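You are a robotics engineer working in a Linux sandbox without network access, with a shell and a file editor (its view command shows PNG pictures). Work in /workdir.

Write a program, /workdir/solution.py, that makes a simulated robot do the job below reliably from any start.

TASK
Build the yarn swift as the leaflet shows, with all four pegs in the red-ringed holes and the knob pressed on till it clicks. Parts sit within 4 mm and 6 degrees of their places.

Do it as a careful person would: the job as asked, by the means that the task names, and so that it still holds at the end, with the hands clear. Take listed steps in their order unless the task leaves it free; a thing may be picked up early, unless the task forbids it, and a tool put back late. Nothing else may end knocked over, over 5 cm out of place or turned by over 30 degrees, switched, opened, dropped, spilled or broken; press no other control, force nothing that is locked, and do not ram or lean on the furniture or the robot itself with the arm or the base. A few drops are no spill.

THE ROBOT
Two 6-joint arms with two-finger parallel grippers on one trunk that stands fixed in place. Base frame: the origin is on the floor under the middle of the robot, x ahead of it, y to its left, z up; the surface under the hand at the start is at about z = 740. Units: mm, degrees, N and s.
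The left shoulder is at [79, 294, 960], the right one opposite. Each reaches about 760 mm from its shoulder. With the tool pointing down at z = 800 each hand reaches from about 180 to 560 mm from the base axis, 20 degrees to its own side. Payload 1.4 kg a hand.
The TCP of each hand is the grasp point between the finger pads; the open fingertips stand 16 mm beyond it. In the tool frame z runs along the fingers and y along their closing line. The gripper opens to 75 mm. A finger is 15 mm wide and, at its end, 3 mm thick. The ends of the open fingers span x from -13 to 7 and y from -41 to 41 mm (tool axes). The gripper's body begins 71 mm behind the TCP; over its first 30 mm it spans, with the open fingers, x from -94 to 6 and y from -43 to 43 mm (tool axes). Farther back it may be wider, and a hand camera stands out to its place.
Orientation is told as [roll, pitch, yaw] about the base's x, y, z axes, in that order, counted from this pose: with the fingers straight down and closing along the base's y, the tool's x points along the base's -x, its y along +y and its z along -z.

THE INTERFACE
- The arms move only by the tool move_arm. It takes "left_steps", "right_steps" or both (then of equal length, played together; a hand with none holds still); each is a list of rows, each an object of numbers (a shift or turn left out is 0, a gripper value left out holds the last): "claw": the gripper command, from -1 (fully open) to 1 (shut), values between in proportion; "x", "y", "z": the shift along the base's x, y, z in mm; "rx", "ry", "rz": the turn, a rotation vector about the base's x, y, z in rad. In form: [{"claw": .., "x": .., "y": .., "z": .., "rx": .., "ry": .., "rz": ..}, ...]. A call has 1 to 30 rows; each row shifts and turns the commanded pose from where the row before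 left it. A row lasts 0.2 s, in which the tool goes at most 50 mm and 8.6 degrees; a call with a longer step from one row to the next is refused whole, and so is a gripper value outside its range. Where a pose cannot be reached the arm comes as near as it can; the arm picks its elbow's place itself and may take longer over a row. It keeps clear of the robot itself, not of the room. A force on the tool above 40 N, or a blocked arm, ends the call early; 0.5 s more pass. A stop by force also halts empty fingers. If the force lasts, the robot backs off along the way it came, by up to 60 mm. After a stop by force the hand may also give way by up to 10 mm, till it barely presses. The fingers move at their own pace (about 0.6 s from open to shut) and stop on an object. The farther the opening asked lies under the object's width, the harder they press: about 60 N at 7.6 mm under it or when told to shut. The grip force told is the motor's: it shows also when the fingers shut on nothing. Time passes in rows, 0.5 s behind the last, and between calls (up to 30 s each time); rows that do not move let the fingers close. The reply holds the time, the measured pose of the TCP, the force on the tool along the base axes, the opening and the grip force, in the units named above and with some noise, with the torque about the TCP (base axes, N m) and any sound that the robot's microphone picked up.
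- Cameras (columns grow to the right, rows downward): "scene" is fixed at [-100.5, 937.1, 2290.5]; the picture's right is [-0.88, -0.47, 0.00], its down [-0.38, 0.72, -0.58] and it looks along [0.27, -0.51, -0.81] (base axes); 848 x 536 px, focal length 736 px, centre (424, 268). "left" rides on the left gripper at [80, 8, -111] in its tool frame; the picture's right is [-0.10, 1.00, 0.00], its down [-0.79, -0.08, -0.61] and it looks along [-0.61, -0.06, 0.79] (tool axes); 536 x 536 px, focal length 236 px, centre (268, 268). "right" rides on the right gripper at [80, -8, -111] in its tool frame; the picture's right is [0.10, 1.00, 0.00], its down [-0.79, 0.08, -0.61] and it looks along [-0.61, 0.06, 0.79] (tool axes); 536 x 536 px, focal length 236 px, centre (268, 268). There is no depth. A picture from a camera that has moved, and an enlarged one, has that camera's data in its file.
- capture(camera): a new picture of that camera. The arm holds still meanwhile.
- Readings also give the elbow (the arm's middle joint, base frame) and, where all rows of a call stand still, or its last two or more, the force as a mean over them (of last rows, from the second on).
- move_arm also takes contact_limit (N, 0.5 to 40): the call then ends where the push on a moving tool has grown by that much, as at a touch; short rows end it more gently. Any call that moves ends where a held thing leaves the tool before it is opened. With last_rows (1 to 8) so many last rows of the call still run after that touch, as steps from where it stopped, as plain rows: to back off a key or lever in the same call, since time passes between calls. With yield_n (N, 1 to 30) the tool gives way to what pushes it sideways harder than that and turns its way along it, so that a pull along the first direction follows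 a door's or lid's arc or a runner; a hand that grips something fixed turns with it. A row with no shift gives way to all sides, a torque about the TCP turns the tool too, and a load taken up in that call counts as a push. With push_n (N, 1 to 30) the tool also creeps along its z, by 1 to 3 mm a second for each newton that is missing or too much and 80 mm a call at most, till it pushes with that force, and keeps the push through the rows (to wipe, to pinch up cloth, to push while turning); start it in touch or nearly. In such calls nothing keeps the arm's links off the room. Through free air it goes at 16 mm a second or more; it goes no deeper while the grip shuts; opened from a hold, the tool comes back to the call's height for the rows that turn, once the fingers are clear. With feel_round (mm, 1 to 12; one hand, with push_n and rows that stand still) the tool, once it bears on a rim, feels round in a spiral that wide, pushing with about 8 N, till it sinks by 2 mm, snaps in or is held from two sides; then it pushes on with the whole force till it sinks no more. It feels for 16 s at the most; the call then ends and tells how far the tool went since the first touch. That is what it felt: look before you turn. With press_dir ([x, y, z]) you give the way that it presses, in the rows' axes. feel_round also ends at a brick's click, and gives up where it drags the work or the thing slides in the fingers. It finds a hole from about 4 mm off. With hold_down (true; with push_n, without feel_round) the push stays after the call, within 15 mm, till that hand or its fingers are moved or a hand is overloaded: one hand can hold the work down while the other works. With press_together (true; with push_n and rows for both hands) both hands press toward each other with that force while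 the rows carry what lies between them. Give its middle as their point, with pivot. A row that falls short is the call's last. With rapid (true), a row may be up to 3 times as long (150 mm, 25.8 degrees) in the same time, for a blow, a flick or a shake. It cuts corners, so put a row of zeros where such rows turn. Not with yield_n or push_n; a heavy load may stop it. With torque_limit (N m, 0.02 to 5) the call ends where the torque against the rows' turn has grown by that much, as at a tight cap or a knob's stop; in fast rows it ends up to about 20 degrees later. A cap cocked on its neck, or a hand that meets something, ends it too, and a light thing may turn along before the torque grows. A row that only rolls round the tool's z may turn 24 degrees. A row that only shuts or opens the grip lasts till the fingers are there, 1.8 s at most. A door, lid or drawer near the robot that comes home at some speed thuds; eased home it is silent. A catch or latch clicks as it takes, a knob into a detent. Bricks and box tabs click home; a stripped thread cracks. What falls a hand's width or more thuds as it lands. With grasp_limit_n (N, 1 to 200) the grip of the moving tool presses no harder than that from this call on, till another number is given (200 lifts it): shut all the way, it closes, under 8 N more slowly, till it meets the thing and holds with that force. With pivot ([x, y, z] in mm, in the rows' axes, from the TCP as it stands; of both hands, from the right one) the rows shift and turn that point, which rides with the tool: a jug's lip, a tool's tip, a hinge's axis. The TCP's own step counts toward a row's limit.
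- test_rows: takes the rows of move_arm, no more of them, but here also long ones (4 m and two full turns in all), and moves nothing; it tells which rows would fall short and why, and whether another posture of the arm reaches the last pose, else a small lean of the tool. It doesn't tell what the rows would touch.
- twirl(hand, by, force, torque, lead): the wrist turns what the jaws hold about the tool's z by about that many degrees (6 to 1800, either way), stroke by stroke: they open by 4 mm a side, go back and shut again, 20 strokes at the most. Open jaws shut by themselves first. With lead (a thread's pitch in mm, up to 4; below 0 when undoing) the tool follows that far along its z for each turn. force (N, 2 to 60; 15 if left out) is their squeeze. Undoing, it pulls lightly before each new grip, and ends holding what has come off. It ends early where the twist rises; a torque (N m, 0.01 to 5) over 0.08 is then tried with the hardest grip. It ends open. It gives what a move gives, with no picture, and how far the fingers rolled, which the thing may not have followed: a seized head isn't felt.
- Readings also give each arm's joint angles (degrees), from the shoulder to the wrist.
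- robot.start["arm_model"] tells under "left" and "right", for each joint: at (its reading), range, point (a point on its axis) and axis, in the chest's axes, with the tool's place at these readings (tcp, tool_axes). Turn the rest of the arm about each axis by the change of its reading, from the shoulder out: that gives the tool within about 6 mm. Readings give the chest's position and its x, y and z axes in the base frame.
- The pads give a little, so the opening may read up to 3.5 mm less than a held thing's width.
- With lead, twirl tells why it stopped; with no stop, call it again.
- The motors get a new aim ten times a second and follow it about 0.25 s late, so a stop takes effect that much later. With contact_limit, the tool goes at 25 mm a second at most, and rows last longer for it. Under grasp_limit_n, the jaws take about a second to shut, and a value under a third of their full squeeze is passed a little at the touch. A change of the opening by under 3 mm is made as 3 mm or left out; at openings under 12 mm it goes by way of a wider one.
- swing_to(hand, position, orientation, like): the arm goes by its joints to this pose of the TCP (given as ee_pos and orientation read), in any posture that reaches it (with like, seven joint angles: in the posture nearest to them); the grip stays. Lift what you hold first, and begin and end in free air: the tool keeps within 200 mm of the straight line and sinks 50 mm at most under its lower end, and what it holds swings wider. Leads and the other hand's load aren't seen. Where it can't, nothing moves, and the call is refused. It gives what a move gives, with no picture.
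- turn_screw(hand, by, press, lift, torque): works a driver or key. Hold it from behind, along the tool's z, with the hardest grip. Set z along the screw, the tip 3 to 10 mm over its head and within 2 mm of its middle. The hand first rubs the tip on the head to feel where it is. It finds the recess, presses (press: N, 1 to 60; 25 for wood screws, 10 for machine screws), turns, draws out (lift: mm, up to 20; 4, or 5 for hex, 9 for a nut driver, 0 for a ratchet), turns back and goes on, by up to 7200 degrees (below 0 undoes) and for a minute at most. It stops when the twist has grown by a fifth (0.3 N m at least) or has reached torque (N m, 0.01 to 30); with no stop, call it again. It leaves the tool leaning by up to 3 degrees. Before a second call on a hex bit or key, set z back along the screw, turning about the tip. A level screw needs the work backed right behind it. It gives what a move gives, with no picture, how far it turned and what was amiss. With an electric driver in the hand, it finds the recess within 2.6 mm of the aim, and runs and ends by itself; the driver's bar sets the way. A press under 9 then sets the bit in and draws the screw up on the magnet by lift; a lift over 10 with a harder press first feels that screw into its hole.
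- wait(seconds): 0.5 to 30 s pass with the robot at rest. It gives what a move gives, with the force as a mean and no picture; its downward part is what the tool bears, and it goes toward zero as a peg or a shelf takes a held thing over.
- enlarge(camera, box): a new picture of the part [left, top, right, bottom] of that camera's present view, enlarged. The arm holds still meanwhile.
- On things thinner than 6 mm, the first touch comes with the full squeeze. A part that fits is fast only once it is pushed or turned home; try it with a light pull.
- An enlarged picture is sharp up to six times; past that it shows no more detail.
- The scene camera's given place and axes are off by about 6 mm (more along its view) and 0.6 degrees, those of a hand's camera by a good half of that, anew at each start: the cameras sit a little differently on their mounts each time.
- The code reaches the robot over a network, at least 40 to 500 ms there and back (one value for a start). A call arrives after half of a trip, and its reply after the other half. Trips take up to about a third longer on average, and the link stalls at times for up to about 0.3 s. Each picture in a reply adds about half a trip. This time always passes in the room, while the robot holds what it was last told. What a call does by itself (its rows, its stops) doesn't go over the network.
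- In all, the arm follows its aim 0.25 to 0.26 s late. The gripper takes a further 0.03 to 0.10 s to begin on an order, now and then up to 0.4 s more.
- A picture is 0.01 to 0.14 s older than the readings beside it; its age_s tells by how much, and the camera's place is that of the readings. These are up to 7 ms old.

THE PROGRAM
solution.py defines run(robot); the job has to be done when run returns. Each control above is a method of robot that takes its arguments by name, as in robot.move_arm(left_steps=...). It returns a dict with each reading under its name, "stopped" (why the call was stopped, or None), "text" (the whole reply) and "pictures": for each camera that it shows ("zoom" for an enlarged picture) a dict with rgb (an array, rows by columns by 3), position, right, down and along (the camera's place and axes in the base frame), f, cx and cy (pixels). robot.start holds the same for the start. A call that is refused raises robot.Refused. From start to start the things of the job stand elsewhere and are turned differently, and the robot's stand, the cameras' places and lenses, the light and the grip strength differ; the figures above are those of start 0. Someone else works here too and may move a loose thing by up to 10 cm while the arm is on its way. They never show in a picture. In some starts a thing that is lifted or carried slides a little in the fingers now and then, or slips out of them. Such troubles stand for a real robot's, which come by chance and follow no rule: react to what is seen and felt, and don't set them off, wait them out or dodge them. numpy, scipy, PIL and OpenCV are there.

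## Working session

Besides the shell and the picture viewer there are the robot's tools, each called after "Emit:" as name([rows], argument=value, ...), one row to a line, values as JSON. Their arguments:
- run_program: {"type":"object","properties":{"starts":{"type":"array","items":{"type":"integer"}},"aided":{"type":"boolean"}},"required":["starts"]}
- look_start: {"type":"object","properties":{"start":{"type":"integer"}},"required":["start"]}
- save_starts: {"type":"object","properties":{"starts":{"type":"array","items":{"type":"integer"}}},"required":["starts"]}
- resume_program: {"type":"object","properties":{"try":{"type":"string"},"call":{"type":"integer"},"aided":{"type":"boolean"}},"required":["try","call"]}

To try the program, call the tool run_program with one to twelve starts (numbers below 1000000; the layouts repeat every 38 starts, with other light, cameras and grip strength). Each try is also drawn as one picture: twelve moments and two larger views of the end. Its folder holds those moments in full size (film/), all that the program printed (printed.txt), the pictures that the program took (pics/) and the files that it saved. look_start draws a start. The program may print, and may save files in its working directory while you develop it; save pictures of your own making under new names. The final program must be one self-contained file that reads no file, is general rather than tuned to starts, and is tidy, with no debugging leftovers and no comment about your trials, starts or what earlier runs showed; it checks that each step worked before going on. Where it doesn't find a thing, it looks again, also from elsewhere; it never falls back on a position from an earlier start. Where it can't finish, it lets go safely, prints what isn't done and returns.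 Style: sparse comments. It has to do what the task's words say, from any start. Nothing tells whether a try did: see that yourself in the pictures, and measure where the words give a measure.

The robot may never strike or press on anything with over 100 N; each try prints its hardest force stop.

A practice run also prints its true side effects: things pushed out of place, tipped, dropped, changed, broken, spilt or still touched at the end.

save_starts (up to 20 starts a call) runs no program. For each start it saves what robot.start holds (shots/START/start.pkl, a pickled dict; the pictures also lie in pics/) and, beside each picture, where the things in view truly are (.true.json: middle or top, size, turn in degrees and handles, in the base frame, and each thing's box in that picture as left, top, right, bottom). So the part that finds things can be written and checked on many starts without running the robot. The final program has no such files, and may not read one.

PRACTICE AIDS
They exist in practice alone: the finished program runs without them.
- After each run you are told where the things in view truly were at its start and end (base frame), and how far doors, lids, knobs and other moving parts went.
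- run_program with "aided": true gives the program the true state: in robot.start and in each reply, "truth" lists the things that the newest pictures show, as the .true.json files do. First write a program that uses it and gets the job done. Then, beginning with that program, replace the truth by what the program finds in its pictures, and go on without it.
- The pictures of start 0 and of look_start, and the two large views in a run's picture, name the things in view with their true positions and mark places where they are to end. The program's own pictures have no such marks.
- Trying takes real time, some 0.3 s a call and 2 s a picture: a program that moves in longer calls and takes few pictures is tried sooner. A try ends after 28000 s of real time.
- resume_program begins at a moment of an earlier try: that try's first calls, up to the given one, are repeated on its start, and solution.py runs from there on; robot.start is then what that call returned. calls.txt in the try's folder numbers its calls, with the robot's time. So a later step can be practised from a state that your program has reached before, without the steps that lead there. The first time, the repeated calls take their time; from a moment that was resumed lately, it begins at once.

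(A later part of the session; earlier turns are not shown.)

```bash
cd /workdir && cat src/50_arm.py src/80_fit.py
```

```text
STICK = np.array([.35, 1.3, .85, .65, .6, .58]) * DEG
RUN_UP = np.array([0, 0, 0, 3.4, 1.7, 1.7]) * DEG
STIFFNESS = np.array([80e3, 80e3, 80e3, 10e3, 10e3, 10e3])
PLAY = .12 * DEG
FINGER = np.array([[4.9, .2, 15.7], [-6.1, -.2, 13.6], [6.1, 2.5, 15.2], [6.2, 7.5, -12.5], [6.3, 20, -42.6],
                   [-30.4, .7, -13.7]])
FINGER_EDGES = [(0, 1), (0, 2), (2, 3), (3, 4), (1, 5)]
FINGER_HULLS = [[(5, 0, 16), (-5.5, 0, 16), (5, 2.6, 16), (-5.5, 2.6, 16), (6, 8, -12), (-29, 8, -12), (6, 0, -12),
                 (-29, 0, -12)],
                [(6, 8, -12), (-29, 8, -12), (6, 0, -12), (-29, 0, -12), (6, 1, -66), (6, 27, -58), (6, 27, -71),
                 (-94, 1, -66), (-94, 27, -66), (-55, 1, -36)]]


def on_both_fingers(points, opening):
    return np.array([np.multiply(points, [1, s, 1]) + [0, s * opening / 2, 0] for s in (1, -1)])


def picture_pose(picture):
    return pose(orthonormal(np.array([picture[k] for k in ('right', 'down', 'along')]).T), picture['position'])


def tool_pose(p, yaw=0., lean=0.):
    """Fingers down at p, turned by yaw and leaning ahead by lean."""
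    return pose(rz(yaw) @ rot(np.multiply.outer(lean, [0, -DEG, 0])) @ DOWN, p)


def blend(A, B, s):
    d = gap(B, A) * np.asarray(s, float)[:, None]
    return pose(rot(d[:, 3:]) @ A[:3, :3], A[:3, 3] + d[:, :3])


class Arm:
    def __init__(self, rig, hand):
        self.rig, self.hand, self.cal, self.chain = rig, hand, rig.cal, rig.cal.chains[hand]
        self.eye = nominal_mount(hand)
        self.q, self.way = self.chain.zero, np.zeros(6)
        self.fix, self.fixed_at = np.zeros(6), self.q
        self.read(rig.robot.start)
        self.aim = self.q.copy()
        self.bias, self.stick = np.zeros(6), STICK.copy()
        self.trail, self.nudges = STICK.copy(), np.zeros(6)
        self.holds = self.grip = None

    def read(self, reply):
        h = self.hand
        R = Rotation.from_euler('xyz', reply[h + '_orientation'], degrees=True).as_matrix() @ DOWN
        told = np.array(reply[h + '_joint angles'])[JOINTS] * DEG
        M, J = self.chain.jacobian(told)
        w = np.r_[[1 / .1] * 3, [1 / (.05 * DEG)] * 3] ** 2
        e = gap(pose(R, reply[h + '_ee_pos']), M)
        q = told + np.linalg.solve(J.T @ (J * w[:, None]) + np.eye(6) / (.04 * DEG) ** 2, J.T @ (w * e))
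        self.way = np.clip(self.way + (q - self.q) / PLAY, -1, 1)
        self.q, self.opening = q, reply[h + '_opening']

    def correction(self, q):
        return self.fix * np.exp(-(np.abs(q - self.fixed_at).max(-1, keepdims=True) / (20 * DEG)) ** 2)

    def camera(self, q=None):
        q = self.q if q is None else q
        return self.cal.camera(self.hand, q + self.correction(q), self.way)

    def tool(self, q=None):
        return self.camera(q) @ inv(self.eye)

    def joints(self, M):
        """Motor angles that put the tool at M, and the degrees they have to spare."""
        q, spare = self.cal.motors(self.hand, M @ self.eye, self.way)
        return self.chain.within(q - self.correction(q), 1.5), spare

    def shoulder(self):
        return apply(inv(self.cal.board()), self.chain.point[0])

    def lever(self, point):
        """How the joints shift a point that rides with the tool, and how they turn it."""
        board = self.cal.board()
        _, axes, points = self.chain.frames(self.q + self.cal.bend(self.hand, 0, 0))
        axes, points = axes @ board[:3, :3], apply(inv(board), points)
        return np.r_[np.cross(axes, point - points).T, axes.T]

    def send(self, aims, claw=None, **options):
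        aims = self.chain.within(np.array(aims), .4)
        poses, rows = self.chain.fk(np.vstack([self.aim, aims])), []
        for d in gap(poses[1:], poses[:-1]):
            n = int(max(norm(d[:3]) / 48, norm(d[3:]) / .145)) + 1
            rows += [dict(zip(('x', 'y', 'z', 'rx', 'ry', 'rz'), (d / n).tolist()))] * n
        if claw is not None:
            rows = [dict(row, claw=float(np.clip(1 - claw / 37.5, -1, 1))) for row in rows]
        self.aim = aims[-1]
        for i in range(0, len(rows), 30):
            reply = self.rig.call('move_arm', **{self.hand + '_steps': rows[i:i + 30]}, **options)
            if reply['stopped'] or 'out of reach' in reply['text']:
                self.aim = self.q
                raise Failed(f'the {self.hand} arm stopped short: {reply["stopped"] or "out of reach"}')
        return reply

    def rest(self):
        """Takes the strain off the joints by an absolute command, since a long sum of rows drifts."""
        self.bias = self.bias / 2
        aim = self.chain.within(self.q + self.lead(0), .4)
        M = self.chain.fk(aim)
        angles = Rotation.from_matrix(M[:3, :3] @ DOWN).as_euler('xyz', degrees=True)
        before = self.q
        try:
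            self.rig.call('swing_to', hand=self.hand, position=M[:3, 3].tolist(), orientation=angles.tolist(),
                          like=np.insert(aim / DEG, 2, 0).tolist())
            self.aim = aim
        except self.rig.robot.Refused as e:
            dbg('!! refused', None, e=str(e))
            self.send([aim])
        dbg('rest', None, moved=(self.q - before) / DEG, bias=self.bias / DEG, stick=self.stick / DEG)

    def lead(self, way, q=None):
        """How far the command has to run ahead of joints that move this way, against friction and the load."""
        sag = 0
        if self.holds:
            M, axes, points = self.chain.frames(self.q if q is None else q)
            levers = (M @ self.grip)[..., None, :3, 3] - points
            sag = np.cross(axes, levers)[..., 2] * SHAPES[self.holds].weight / STIFFNESS
        return self.bias + way * self.stick + sag

    def learn(self, way, before):
        """Learns the friction from where the joints that were to slide came to rest."""
        sign = np.round(way)
        slid = (self.q - before) * sign > .1 * DEG
        miss = np.where(slid, self.aim - self.q - self.lead(way), sign * .25 * DEG) * (sign != 0)
        self.bias = np.clip(self.bias + .35 * miss, -DEG, DEG)
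        self.stick = np.clip(self.stick + .12 * miss * sign, .6 * STICK, 1.5 * STICK)

    def follow(self, qs, speed, claw=None, free=True):
        """Runs along a path of joint angles, easing in and out."""
        qs = np.vstack([self.q, qs])
        poses = self.chain.fk(qs)
        d = gap(poses[1:], poses[:-1])
        run = np.r_[0, np.cumsum(np.maximum(norm(d[:, :3], axis=1), 300 * norm(d[:, 3:], axis=1)) + 1e-6)]
        t = np.linspace(0, 1, int(1.35 * run[-1] / (speed / 5)) + 3)
        s = run[-1] * (t - .35 * np.sin(2 * np.pi * t) / (2 * np.pi))
        qs = np.stack([np.interp(s, run, column) for column in qs.T], 1)
        way, aims = np.zeros(6), []
        for k in range(1, len(qs)):
            step = qs[min(k + 1, len(qs) - 1)] - qs[max(k - 2, 0)]
            way = np.clip(way + step / (.25 * DEG), -1, 1)
            aims.append(qs[k] + self.lead(way, qs[k]))
        self.send(aims + aims[-1:], claw)
        late = qs[-min(4, len(qs))]
        if free:
            self.learn(np.where(np.abs(qs[-1] - late) > .7 * DEG, way, 0), late)
        if run[-1] > 100:
            self.trail, self.nudges = (self.trail + self.stick) / 2, np.zeros(6)

    def line(self, start, goal):
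        n = int(norm(gap(goal, start) * [1, 1, 1, 300, 300, 300]) / 12) + 2
        return self.joints(blend(start, goal, np.linspace(0, 1, n)))[0]

    def move(self, *goals, speed=90, free=True):
        self.follow(np.concatenate([self.line(a, b)[1:] for a, b in zip((self.tool(),) + goals, goals)]), speed, None, free)

    def slide(self, change, moving, run_up=.45, free=True):
        """Turns the chosen joints by change; small turns stick, so they are made with a run-up."""
        way, rest = np.sign(change) * moving, self.q + self.lead(0)
        back = np.where(np.abs(change) < .35 * DEG, run_up * DEG, 0) * np.abs(way)
        first = self.q - way * back + self.lead(np.where(back > 0, -way, .7 * way))
        last = np.where(moving, self.q + change + self.lead(way), rest)
        before = self.q - way * back
        self.send([first] * (1 + back.any()) + [(first + last) / 2, last, last])
        if free:
            self.learn(way, before)

    def nudge(self, change, moving):
        """Turns wrist joints by a little, always from the same side so that they come to rest alike."""
        rest, goal = self.q + self.lead(0), self.q + change
        last = rest + change + self.trail
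        run_up = RUN_UP * self.rig.random.uniform(.85, 1.3, 6)
        self.send([np.where(moving, last - run_up * back, rest) for back in (1, 1, .5, 0, 0, .3)])
        self.bias = np.clip(self.bias - np.where(moving, 0, self.q - goal + change), -DEG, DEG)
        self.nudges += moving
        self.trail += moving * np.clip(goal - self.q, -.5 * DEG, .5 * DEG) / (.3 + np.clip(self.nudges, 1, 3))

    def strain(self, point, force):
        """How far the command has to run ahead of the joints to push with this force at the point."""
        return force @ self.lever(point)[:3] / STIFFNESS

    def rub(self, M, point, way, distance, force):
        """Bears towards the tool pose M and meanwhile pushes the point along way, to overcome force and go on by distance."""
        bearing, push = self.joints(M)[0], self.strain(point, way)
        push *= force + distance / (way @ self.lever(point)[:3] @ push)
        on = np.clip((bearing - self.q + push * [0, 0, 0, 1, 1, 0]) / (.25 * DEG), -1, 1)
        ramp = np.r_[0, 0, np.linspace(.15, 1, 9), 1, 1]
        self.send([bearing + push * s + self.lead(on) for s in ramp])

    def relax(self):
        self.send(np.linspace(self.aim, self.q + self.lead(0), 4)[1:])

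    def settle(self, M, within=1.5, tries=3):
        """Brings all joints near their angles for M."""
        for _ in range(tries):
            change = self.joints(M)[0] - self.q
            moving = np.abs(change) * np.maximum(norm(self.lever(M[:3, 3])[:3], axis=0), 170) > within
            if not moving.any():
                break
            self.slide(change, moving)

    def claw(self, opening):
        return self.send([self.aim], opening)

    def screens(self, camera):
        T = camera @ inv(self.eye)
        solids = [hull(P) for points in FINGER_HULLS for P in on_both_fingers(points, self.opening)]
        return [placed(solid, T) for solid in solids + [box((-96, -48, -250), (12, 48, -68))]]

    def held(self):
        return self.tool() @ self.grip

    def look(self, at=None, span=None):
        """A picture, enlarged to span mm round the point at, and placed by the board's grid."""
        view = self.rig.picture(self.hand, self.camera(), at, span)
        placed_view, first = view, len(self.cal.views[self.hand]) < 3
        if not view.locate(first) and at is not None:
            placed_view = self.rig.picture(self.hand, self.camera())
            placed_view.locate(first)
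        if placed_view.info is not None:
            view.C, view.info = placed_view.C, placed_view.info
            self.cal.learn(self.hand, self.q, self.way, view.C, view.info)
            link = self.chain.ik(self.cal.board() @ view.C @ inv(self.cal.mount(self.hand)))[0]
            self.fix = link - self.q - self.cal.bend(self.hand, self.chain.gravity(self.q), self.way)
            self.fixed_at = self.q
        view.screens = self.screens(view.C)
        return view

    def find_fingers(self, views):
        """Measures where the camera sits on the hand, from pictures that show the fingers."""
        fingers = Shape('grey', lines=on_both_fingers(FINGER, self.opening)[:, FINGER_EDGES].reshape(-1, 2, 3))
        own = [View(view.picture, self.cal.mount(self.hand), self.hand) for view in views]
        starts = [flat(0, 0, 0)] + [flat(*d) for d in np.r_[np.eye(3), -np.eye(3)] * 4]
        best = max((fit(fingers, M, [4, 4, 5, .35, .35, .35], own, reach=4) for M in starts), key=lambda f: f.support)
        self.eye = inv(best.M) @ self.cal.mount(self.hand)
        dbg('fingers', None, support=best.support, off=best.M[:3, 3])
        for view in views:
            view.screens = self.screens(view.C)


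class Rig:
    def __init__(self, robot, board):
        self.robot, self.random = robot, np.random.default_rng(0)
        self.cal = Calibration({h: Chain(robot.start, h) for h in HANDS}, board)
        self.arms = {h: Arm(self, h) for h in HANDS}

    def call(self, name, **arguments):
        reply = getattr(self.robot, name)(**arguments)
        for arm in self.arms.values():
            if arm.hand + '_ee_pos' in reply:
                arm.read(reply)
        return reply

    def picture(self, camera, C, at=None, span=None):
        whole = View(self.robot.start['pictures'][camera], C, camera)
        rows = whole.size[1]
        half = rows if at is None else max(rows / 12, span / 2 * whole.f / max(whole.depth(np.asarray(at)), 1))
        if half > .45 * rows:
            return View(self.call('capture', camera=camera)['pictures'][camera], C, camera)
        half = np.round(half * whole.size / rows)
        mid = np.round(np.clip(whole.project(at), half, whole.size - half))
        frame = [int(b) for b in np.r_[mid - half, mid + half]]
        return View(self.call('enlarge', camera=camera, box=frame)['pictures']['zoom'], C, camera)


THREADED = ('riser', 'ring') + ARMS
SHOULDER, STUB_TOP = 78., 89.
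ARM_PLAY = np.array([1, 1, .3, 1.5, 1.5, 2])
KNOB_RESTS = 3.


class Aim:
    """How a held part is to pass its rims when the shoulder alone lets it down, which is the arm's most exact motion."""

    def __init__(self, arm, goal, rim):
        self.goal, self.R, self.round = goal, goal[:3, :3], SHAPES[arm.holds].round
        J = arm.lever(goal[:3, 3])[:, 1]
        self.axis, self.pivot = J[3:], goal[:3, 3] + np.cross(J[3:], J[:3])
        self.top = self.last = goal[2, 3] + rim
        self.points, self.heights = np.zeros((2, 3)), [self.top] * 2
        if arm.holds == 'upper foot':
            # The notches meet one way at full height and the other way at half height. The foot is tilted so that
            # the walls which the shoulder's arc moves towards the lower foot enter first and guide the rest.
            drift = -J[:3] @ self.R[:, :2] / J[2]
            second = np.abs(drift).argmax()
            self.last -= rim / 2
            self.points[1 - second, second] = (19, -19)[second] * np.sign(drift[second])
            self.points[second, 2] = rim / 2 * second
            self.heights = self.top - rim / 2 * np.array([1 - second, 0])
            dip = np.clip(drift / .15, -1, 1) * np.where(np.arange(2) == second, 3.8, 2.5) * DEG
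            # The guiding wall turns the lower foot as it pushes it, which a twist allows for.
            self.second, self.twist = second, .3 * np.clip(drift / .06, -1, 1).prod()
            self.R = rz(self.twist * (1 + 10 * np.abs(drift).min())) @ self.R @ rot([-dip[1], -dip[0], 0])

    def turned_to(self, M, z):
        for _ in range(3):
            angle = (z - M[2, 3]) / np.cross(self.axis, M[:3, 3] - self.pivot)[2]
            M = nudged(M, np.r_[0, 0, 0, self.axis * angle], self.pivot)
        return M

    def error(self, M):
        """The shift and turn that a part at M lacks."""
        shift = 0
        for axis, point, z in zip(self.goal[:3, :2].T, self.points, self.heights):
            at_rim = self.turned_to(M @ flat(*point), z)[:3, 3]
            shift = shift + axis * (axis @ (self.goal[:3, 3] - at_rim))
        return np.r_[shift[:2], 0 if self.round else wrap(yaw_of(self.R) - yaw_of(self.turned_to(M, self.last)), 180) * DEG]

    def lesson(self, M):
        """What the aim of a foot that has stopped at M lacked for that rim: along x and y of its place, and in yaw."""
        shift = self.error(M)[:2] @ self.goal[:2, :2]
        if M[2, 3] > self.last + 7:
            return np.r_[shift * (np.arange(2) != self.second), 0]
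        return np.r_[shift * (np.arange(2) == self.second), self.twist - wrap(yaw_of(M) - yaw_of(self.goal), 180)]

    def hover(self):
        M = pose(self.R, (*self.goal[:2, 3], self.last))
        return self.turned_to(shifted(M, self.error(M) * [1, 1, 0]), self.top + 5.5)


class Fitter(Hands):
    """Puts parts on the swift."""

    def update_stand(self, views):
        """Measures the feet, and moves along what is built on them."""
        name = FEET[FEET[1] in self.done]
        before = levelled(self.things[name], 0)
        found = self.search(name, views, LEVEL, around(name, before))
        dbg('stand', views[-1], found, moved=gap(found.M, before) * [1, 1, 1, 57, 57, 57])
        if found.support >= FAIR and found.count >= 40:
            self.move_along(self.done, levelled(found.M, 0) @ inv(before))
        elif found.count >= 100 or ARMS[0] not in self.done:
            raise Lost(name)

    def move_along(self, names, change):
        for name in names:
            self.things[name] = change @ self.things[name]

    def update_spindle(self, views):
        found = self.measure('spindle', views, [.4, .4, .1, .3, .3, 1], levelled(self.things['spindle'], SEATS['spindle'][0]))
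        dbg('spindle', views[-1], found, tilt=tilt_of(found.M))
        self.things['spindle'] = found.M

    def update_arms(self, name, views, swing=14):
        """Measures an arm, which may have swung round the spindle or dipped, and moves along what it bears."""
        before = self.things[name]
        level = flat(*apply(self.things['spindle'], UP * 67)[:2], SEATS[name][0], yaw_of(before))
        turns = sorted(np.arange(-swing, swing + 1, 1.75), key=abs)
        starts = [level @ pose(rot([0, dip * DEG, turn * DEG])) for turn in turns for dip in (0, -2.5, 2.5)]
        found = self.search(name, views, ARM_PLAY, [pose(before[:3, :3], level[:3, 3])] + starts)
        dbg('arms ' + name, views[-1], found, moved=gap(found.M, before) * [1, 1, 1, 57, 57, 57], z=found.M[2, 3], tilt=tilt_of(found.M))
        if found.support < FAIR + .05:
            raise Lost(name)
        self.move_along([n for n in self.done if n in ARMS + PEGS], found.M @ inv(before))

    def hole(self, name, side):
        return pose(rz(yaw_of(self.things[name])), apply(self.things[name], (side * RED_HOLE, 0, PEG_SEAT)))

    def seat(self, name):
        """Where the part belongs, by the parts that bear it, and how far above that it meets the first tight rim."""
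        t = self.things
        if name == 'upper foot':
            return levelled(t['lower foot'], 0) @ flat(0, 0, 0, 90), 24.
        if name == 'spindle':
            return levelled(t['upper foot'], SEATS[name][0]), 24 - SEATS[name][0]
        if name in PEGS:
            return self.hole(*self.holes[name]), 18 - PEG_SEAT
        z, turn = SEATS[name]
        if name == 'upper arm':
            return levelled(t['lower arm'], z) @ flat(0, 0, 0, 90), 18.
        x, y, rim = apply(t['spindle'], UP * (STUB_TOP if name == 'knob' else SHOULDER))
        return flat(x, y, z, yaw_of(t['lower foot']) + turn), rim - z

    def update_support(self, name, views, afresh=False):
        if name in PEGS:
            self.update_arms(self.holes[name][0], views)
            return
        self.update_stand(views)
        if afresh and 'spindle' in self.done:
            self.update_spindle(views)
        if name == 'upper arm':
            self.update_arms('lower arm', views)

    def hover(self, arm, aim):
        """Brings the part to a little above the rim, near its place; tells whether it was there already."""
        for attempt in range(5):
            M, goal = arm.held(), aim.hover()
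            miss = norm(aim.error(M)[:2])
            tilt = norm(gap(aim.turned_to(M, goal[2, 3]), goal)[3:5]) / DEG
            dbg('hover', None, error=aim.error(M) * [1, 1, 57], height=M[2, 3] - aim.top, tilt=tilt)
            if 2.5 < M[2, 3] - aim.top < 9.5 and miss < 4 and tilt < 1.4:
                break
            if M[2, 3] < aim.top + 1 and attempt:
                goal = aim.turned_to(goal, goal[2, 3] + 2 * attempt)
            change = arm.joints(goal @ inv(arm.grip))[0] - arm.q
            arm.slide(change, np.abs(change) * np.maximum(norm(arm.lever(M[:3, 3])[:3], axis=0), 170) > 1.3)
        return attempt == 0

    def trim(self, arm, aim, within):
        """Works the wrist's joints till the part is aimed."""
        free = 2 if aim.round else 3
        for _ in range(7):
            M = arm.held()
            error, J = aim.error(M), arm.lever(M[:3, 3])
            A = np.r_[J[:2] - np.outer(J[:2, 1], J[2]) / J[2, 1], J[5:]][:, 3:]
            change = np.zeros(6)
            change[3:3 + free] = np.linalg.solve(A[:free, :free], error[:free])
            effect = np.abs(change[3:] * np.r_[norm(A[:2, :2], axis=0), 50])
            dbg('trim', None, error=error * [1, 1, 57], height=M[2, 3] - aim.top, change=change[3:] / DEG, trail=arm.trail[3:] / DEG)
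            if (effect < within).all() or not 1.5 < M[2, 3] - aim.top < 12:
                return
            arm.nudge(change, np.r_[0, 0, 0, effect > .8 * within])

    def align(self, arm, spin, offset):
        name, views = arm.holds, []
        within = np.array({'upper foot': [.45, .22, .2], 'upper arm': [.4, .3, .4]}.get(name, [.6] * 3 if name in STANDING else [.4] * 3))
        for k in range(6):
            views = views[-1:] + [self.sight(arm)]
            self.update_support(name, views)
            goal, rim = self.seat(name)
            aim = Aim(arm, goal @ spin @ flat(*offset[:2], 0, offset[2]), rim)
            if self.hover(arm, aim):
                error = aim.error(arm.held())
                outward = unit(np.cross(UP, aim.axis))[:2]
                parts = np.abs([error[:2] @ outward, error[:2] @ aim.axis[:2], 50 * error[2]])
                if (parts < within * (1.4 + .15 * k)).all():
                    dbg('aligned', None, parts=parts)
                    break
            self.trim(arm, aim, within)
        return aim

    def sink(self, arm, z, then=None):
        """Moves the part to height z by the shoulder alone, then straight on to a place if one is given."""
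        M = arm.held()
        change = np.eye(6)[1] * (z - M[2, 3]) / arm.lever(M[:3, 3])[2, 1]
        aims = [arm.q + change * s + arm.lead(np.sign(change)) for s in (0, .35, .7, 1, 1, 1)]
        if then is not None:
            onward = arm.joints(shifted(arm.tool(), then - M[:3, 3]))[0] - arm.q - change
            way = np.clip(onward / (.25 * DEG), -1, 1)
            aims += [arm.q + change + onward * s + arm.lead(way) for s in (.3, .65, 1, 1)]
        arm.send(aims)

    def offset_from_seat(self, arm, spin):
        name = arm.holds
        self.update_support(name, [self.sight(arm)])
        goal, rim = self.seat(name)
        miss = gap(arm.held(), goal @ spin)
        dbg('DEPTH ' + name, None, rim=rim, miss=miss * [1, 1, 1, 57, 57, 57], own=miss[:3] @ (goal @ spin)[:3, :2])
        return goal @ spin, miss[:3]

    def rub(self, arm, goal, miss, count):
        """Slides a part that rests on a rim round the spindle towards its place, its free side dipped so that it catches."""
        way, dipped = unit(-miss * [1, 1, 0]), -1
        if arm.holds == 'upper arm' and miss[2] < 10.4:
            along = goal[:3, :2].T @ way
            axis = int(abs(along[1]) > abs(along[0])) ^ (count == 3)
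            way, dipped = goal[:3, axis] * np.sign(along[axis]), (-1, 1)[axis]
        R, point = rot(np.cross(UP, way) * dipped * 2.5 * DEG) @ goal[:3, :3], arm.held()[:3, 3]
        dbg('rub', None, way=way[:2], count=count)
        arm.rub(pose(R, point - UP * (6 + count)) @ inv(arm.grip), point, way, norm(miss[:2]) + 1.5, 1 + .6 * count)

    def lower(self, arm, spin, aim):
        """Works the aimed part down to its seat; tells whether it got there."""
        name, rim = arm.holds, aim.top - aim.goal[2, 3]
        rests = KNOB_RESTS * (name == 'knob')
        if aim.last < aim.top:
            self.sink(arm, aim.top - 5.5)
            if self.offset_from_seat(arm, spin)[1][2] > rim - 2:
                return False
            self.sink(arm, aim.last - 7.5)
        else:
            self.sink(arm, aim.top - 3, np.r_[aim.goal[:2, 3], aim.top - 7])
        goal, miss = self.offset_from_seat(arm, spin)
        before, stalls = aim.last - goal[2, 3] + .5, 0
        while miss[2] > rests + 2 + (name in PEGS):
            entered = miss[2] < rim - 1.5
            stalled = miss[2] > before - 2
            stalls += stalled
            if stalled and (name in THREADED[:3] or name == 'upper arm' and entered) and stalls < 7:
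                self.rub(arm, goal, miss, stalls - 1)
            elif not stalled or entered and stalls < 3 and name != 'upper foot':
                depth = miss[2] - rests + 2 * (name not in PEGS) + 2 * stalled if entered else miss[2] - rim + 7
                self.bring(arm, shifted(goal, UP * (miss[2] - depth)), free=False)
            else:
                return False
            before = miss[2]
            goal, miss = self.offset_from_seat(arm, spin)
        return True

    def press(self, arm, spin):
        """Presses the knob harder and harder till it clicks."""
        for force in (10, 14, 18, 22, 26, 30):
            M = arm.held()
            q = arm.joints(pose(self.seat('knob')[0][:3, :3] @ spin[:3, :3], M[:3, 3] - UP * 3) @ inv(arm.grip))[0]
            last = q + arm.lead(np.clip((q - arm.q) / (.25 * DEG), -1, 1)) + arm.strain(M[:3, 3], -UP * force)
            reply = arm.send([arm.aim + (last - arm.aim) * s for s in (.2, .4, .6, .8, 1, 1, 1)])
            self.clicked = any('heard' in line and ('snap' in line or 'click' in line) for line in reply['text'].splitlines())
            dbg('press', None, f=force, clicked=self.clicked, force=reply[arm.hand + '_contact_force'], z=arm.held()[2, 3])
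            if self.clicked or norm(arm.held()[:2, 3] - M[:2, 3]) > 8:
                break
        arm.relax()
        return self.clicked

    def approach(self, arm, spin):
        """Looks at the part and its place from well above, and threads it over the spindle's stub if it goes there."""
        name = arm.holds
        self.update_support(name, [self.sight(arm)], True)
        goal, rim = self.seat(name)
        if name in THREADED[:3]:
            over = shifted(goal @ spin, UP * (rim + STUB_TOP - SHOULDER + 6))
            self.bring(arm, over, 55)
            self.sight(arm)
            arm.settle(over @ inv(arm.grip), 1.3, 3)
        self.bring(arm, Aim(arm, goal @ spin, rim).hover())

    def fit_in(self, name):
        arm = self.holding(name, self.seat(name)[0])
        goal, rim = self.seat(name)
        spin, room = self.facing(arm, goal), 50 if name in THREADED + ('knob',) else 22
        self.make_way(arm)
        self.travel(arm, shifted(goal @ spin, UP * (rim + room)) @ inv(arm.grip))
        offset = np.zeros(3)
        for attempt in range(12):
            dbg('TRIAL ' + name, None)
            arm.rest()
            self.approach(arm, spin)
            aim = self.align(arm, spin, offset + rz(attempt * 135.)[:, 0] * .35 * (attempt > 2))
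            if self.lower(arm, spin, aim) and (name != 'knob' or self.press(arm, spin)):
                break
            if name == 'upper foot':
                lacked = Aim(arm, self.seat(name)[0] @ spin, rim).lesson(arm.held())
                offset = np.clip(offset + np.clip(lacked, -1, 1) * [.45, .45, .7], -1, 1)
                dbg('lesson', None, lacked=lacked, offset=offset)
                self.sink(arm, aim.top + 12)
            else:
                self.bring(arm, shifted(self.seat(name)[0] @ spin, UP * (rim + .6 * room)), 45, free=False)
        else:
            raise Failed(f'the {name} does not go in')
        self.let_go(arm)
        self.things[name] = self.seat(name)[0] @ spin
        views = [arm.look(*framing(name, self.things[name]))]
        self.update_support(name, views)
        if not self.at_seat(name, views):
            raise Failed(f'the {name} is not seated')
        self.done.append(name)

    def at_seat(self, name, views):
        """Measures a part that should be in its place, and tells whether it is."""
        seat = self.seat(name)[0]
        seat = seat @ flat(0, 0, 0, np.round((yaw_of(self.things[name]) - yaw_of(seat)) / 180) * 180)
        turns = (0, -2, 2, -4, 4, -6, 6) if name in ARMS else (0,)
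        starts = [seat @ flat(0, 0, up, turn) for up in (0, 4, 9) for turn in turns]
        found = self.search(name, views, [1, 1, 1.2, 1.5, 1.5, 2], starts)
        miss = gap(found.M, seat)
        dbg('built ' + name, views[-1], found, miss=miss * [1, 1, 1, 57, 57, 57])
        if found.support < FAIR:
            return False
        self.things[name] = found.M
        return norm(miss[:2]) < 3.5 and miss[2] < 3 and tilt_of(found.M) < 6
```

```bash
cd /workdir && cat src/85_job.py src/90_run.py ex8.py
```

```text
class Builder(Fitter):
    def __init__(self, robot):
        super().__init__(Rig(robot, flat(430, 20, 746)))
        self.site, self.holes, self.clicked = None, {}, False

    def take_stock(self):
        """Looks at everything from above, and from more places if something is missing."""
        views = []
        for places in SURVEYS:
            views += self.look_around(places)
            missing = self.identify(Survey(views, [placed(box((0, -230, 0), (10, 270, 310)), LEAFLET)]))
            dbg('STOCK', None, missing=str(missing), done=len(self.done))
            if not missing:
                return
        raise Failed('cannot find the ' + ', the '.join(missing))

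    def identify(self, survey):
        """Brings the places of all things up to date; returns those that were not found."""
        if FEET[1] in self.done:
            self.find_swift(survey)
        else:
            self.done.clear()
        loose = [n for n in ('block',) + ARMS + FEET + ('riser', 'ring', 'knob') + STANDING if n not in self.done and not self.holder(n)]
        for name in loose:
            if name in self.things:
                M, spread = self.expected(name)
                found = self.measure(name, survey.views, spread, M, 4)
                dbg('still ' + name, None, found)
                self.things[name] = found.M
                if found.support < .55:
                    del self.things[name]
        for name in loose:
            if name not in self.things:
                M = self.find_in_block(name, survey.views) if name in STANDING else survey.find(name, self.things)
                if M is not None:
                    self.things[name] = M
        return [name for name in loose if name not in self.things]

    def find_in_block(self, name, views):
        if 'block' not in self.things:
            return None
        places = [levelled(self.things['block'], 0) @ flat(*IN_BLOCK[n]) for n in STANDING if SHAPES[n] is SHAPES[name]]
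        for M in sorted(places, key=lambda M: -M[1, 3]):
            if all(norm(M[:2, 3] - self.things[n][:2, 3]) > 20 for n in STANDING if n in self.things):
                found = self.measure(name, views, UPRIGHT, M, 3)
                dbg('in block ' + name, None, found)
                if found.support > .4:
                    return found.M
        return None

    def find_swift(self, survey):
        """Measures what is built, and whether the pegs and the part that was put on last are seated."""
        views, before = survey.views, self.things[FEET[1]]
        found = self.measure(FEET[1], views, LEVEL, levelled(before, 0), 4)
        others = {n: M for n, M in self.things.items() if n not in self.done}
        for M in survey.candidates('dark', SHAPES[FEET[1]].size, others, 3) if found.support < .55 else ():
            start = flat(*M[:2, 3], 0, yaw_of(before) + wrap(yaw_of(M) - yaw_of(before), 90))
            found = max(found, survey.settled(FEET[1], start, []), key=lambda f: f.support)
        dbg('swift', None, found, moved=gap(found.M, before) * [1, 1, 1, 57, 57, 57])
        self.move_along(self.done, levelled(found.M, 0) @ inv(levelled(before, 0)))
        self.things[FEET[0]] = self.measure(FEET[0], views, LEVEL, levelled(self.things[FEET[0]], 0), 3).M
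        for name in (n for n in ARMS if n in self.done):
            self.find_arm(name, views)
        for name in [n for n in self.done if n in PEGS] + [n for n in self.remaining()[:1] if not self.holder(n)]:
            if name in self.things and (name not in PEGS or name in self.holes):
                was = self.things[name]
                near = norm(was[:2, 3] - self.seat(name)[0][:2, 3]) < 30
                self.done = [n for n in self.done if n != name]
                if near and self.at_seat(name, views) and (name != 'knob' or self.clicked):
                    self.done.append(name)

    def find_arm(self, name, views):
        before = self.things[name]
        level = flat(*self.things['spindle'][:2, 3], SEATS[name][0], yaw_of(before))
        best = self.measure(name, views, ARM_PLAY, level, 4)
        for turn in sorted(np.arange(-44, 45, 2), key=abs):
            if best.support > GOOD:
                break
            best = max(best, self.measure(name, views, ARM_PLAY, level @ flat(0, 0, 0, turn), 4), key=lambda f: f.support)
        dbg('find arm', None, best, moved=gap(best.M, before) * [1, 1, 1, 57, 57, 57])
        borne = [n for n in self.done if n in PEGS and self.holes[n][0] == name]
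        self.move_along([name] + borne + list(ARMS[1:]) * (name == ARMS[0] and ARMS[1] in self.done), best.M @ inv(before))

    def remaining(self):
        return [name for name in STEPS if name not in self.done]

    def make_room(self):
        """Settles where the swift stands, and moves aside what is in the way."""
        site = levelled(self.things[FEET[0]], 0)
        if not self.done and self.site is not None and norm(gap(site, self.site) * [1, 1, 0, 0, 0, 170]) < 20:
            self.done.append(FEET[0])
        site, moves = (site, self.clearing(site)) if self.done else self.choose_site()
        dbg('SITE', None, at=site[:2, 3], yaw=yaw_of(site), moves=str([n for n, _ in moves]))
        for name, spot in moves:
            self.shift(name, spot)
        self.done, self.site = self.done or [FEET[0]], levelled(self.things[FEET[0]], 0)

    def fit_peg(self, peg):
        """Fills the farthest free red hole, with whichever peg gets there best, if need be by way of another hole."""
        taken, near = [self.holes[n] for n in self.done if n in PEGS], self.things['block'][:2, 3] - [400, 0]
        free = sorted(((a, s) for a in ARMS for s in (1, -1) if (a, s) not in taken), key=lambda h: -norm(self.hole(*h)[:2, 3] - near))
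        loose = [peg] if self.holder(peg) else [n for n in PEGS if n not in self.done]
        plans = {n: self.plan(n, self.hole(*free[0])) for n in loose}
        best = min(loose, key=lambda n: (plans[n].cost if plans[n] else 99) - self.things[n][1, 3] / 40)
        self.things[peg], self.things[best] = self.things[best], self.things[peg]
        if not plans[best]:
            k = self.relay(peg, self.hole(*free[0]), [self.hole(*h) for h in free[1:]], self.things)
            dbg('RELAY', None, k=k)
            if k is None:
                raise Failed('no hand can bring a peg to the far hole')
            self.holes[peg] = free[1 + k]
            self.fit_in(peg)
            self.done.remove(peg)
        self.holes[peg] = free[0]
        self.fit_in(peg)

    def skew(self):
        """By how much the arms are turned from their place over the feet."""
        return np.mean([wrap(yaw_of(self.things[n]) - yaw_of(self.things[FEET[0]]) - SEATS[n][1], 180) for n in ARMS])

    def turn_arms(self):
        """Takes an arm loosely between the fingers and swings it to its place."""
        turn = -np.clip(self.skew(), -25, 25)
        arm, name, grip = self.plan_swing(turn)
        dbg('SWING', None, turn=turn, hand=arm.hand, name=name, x=grip[0, 3])
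        self.make_way(arm)
        self.travel(arm, shifted(self.things[name] @ grip, UP * 45), 52)
        arm.rest()
        self.update_arms(name, [arm.look()])
        start = self.things[name] @ grip
        arm.move(shifted(start, UP * 28), start, speed=50)
        self.update_arms(name, [arm.look()])
        arm.settle(self.things[name] @ grip, 2.5, 2)
        arm.claw(36)
        for _ in range(3):
            self.update_arms(name, [arm.look()])
            dbg('skew', None, skew=self.skew())
            if abs(self.skew()) < 1.2:
                break
            turns = np.linspace(0, -np.clip(self.skew(), -25, 25), 5)[1:]
            goals = [self.things[name] @ flat(0, 0, 0, t) @ grip for t in turns]
            arm.move(*goals, speed=25, free=False)
            self.move_along([n for n in self.done if n in ARMS + PEGS], goals[-1] @ inv(self.things[name] @ grip))
        arm.claw(52)
        arm.move(shifted(arm.tool(), UP * 45), speed=50)

    def build(self):
        """Goes through the leaflet's steps, and takes stock again after any trouble and at the end."""
        for _ in range(12):
            try:
                self.take_stock()
                if not self.remaining() and abs(self.skew()) < 3:
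                    return True
                self.make_room()
                for name in self.remaining():
                    (self.fit_peg if name in PEGS else self.fit_in)(name)
                if abs(self.skew()) > 2:
                    self.turn_arms()
            except Failed as trouble:
                print('Trouble:', trouble)
                dbg('TROUBLE', None, e=str(trouble))
                self.back_off()
        return False

    def back_off(self):
        """Frees the hands from whatever they touch."""
        for arm in self.rig.arms.values():
            name = arm.holds
            if name and arm.opening < grip_width(name) - 5:
                del self.things[name]
                arm.holds = None
            try:
                arm.relax()
                if arm.tool()[2, 3] < 190:
                    if not arm.holds:
                        arm.claw(min(arm.opening + 10, 75))
                    arm.move(shifted(arm.tool(), UP * min(70, 205 - arm.tool()[2, 3])), speed=50, free=False)
                arm.rest()
            except Failed as trouble:
                print('Trouble:', trouble)
            if arm.holds:
                self.things[name] = arm.held()

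    def give_up(self):
        """Sets down what the hands hold, takes them away and tells what is not done."""
        for arm in self.rig.arms.values():
            try:
                if arm.holds:
                    self.put_aside(arm)
                self.park(arm)
            except Failed as trouble:
                print('Trouble:', trouble)
        print('Not done:', ', '.join(self.remaining()) or 'turning the arms to their place over the feet')


def run(robot):
    job = Builder(robot)
    if job.build():
        print('The swift is built.')
    else:
        job.give_up()


def run(robot):
    robot = Recorder(robot)
    job = robot.job = Builder(robot)
    try:
        if job.build():
            print('The swift is built.')
        else:
            job.give_up()
    except Exception:
        print(traceback.format_exc()[-900:])
    finally:
        print('calls', len(robot.log), 'time', robot.log[-1][2].get('time'), 'cpu %.0f' % time.process_time())
        robot.save()
```

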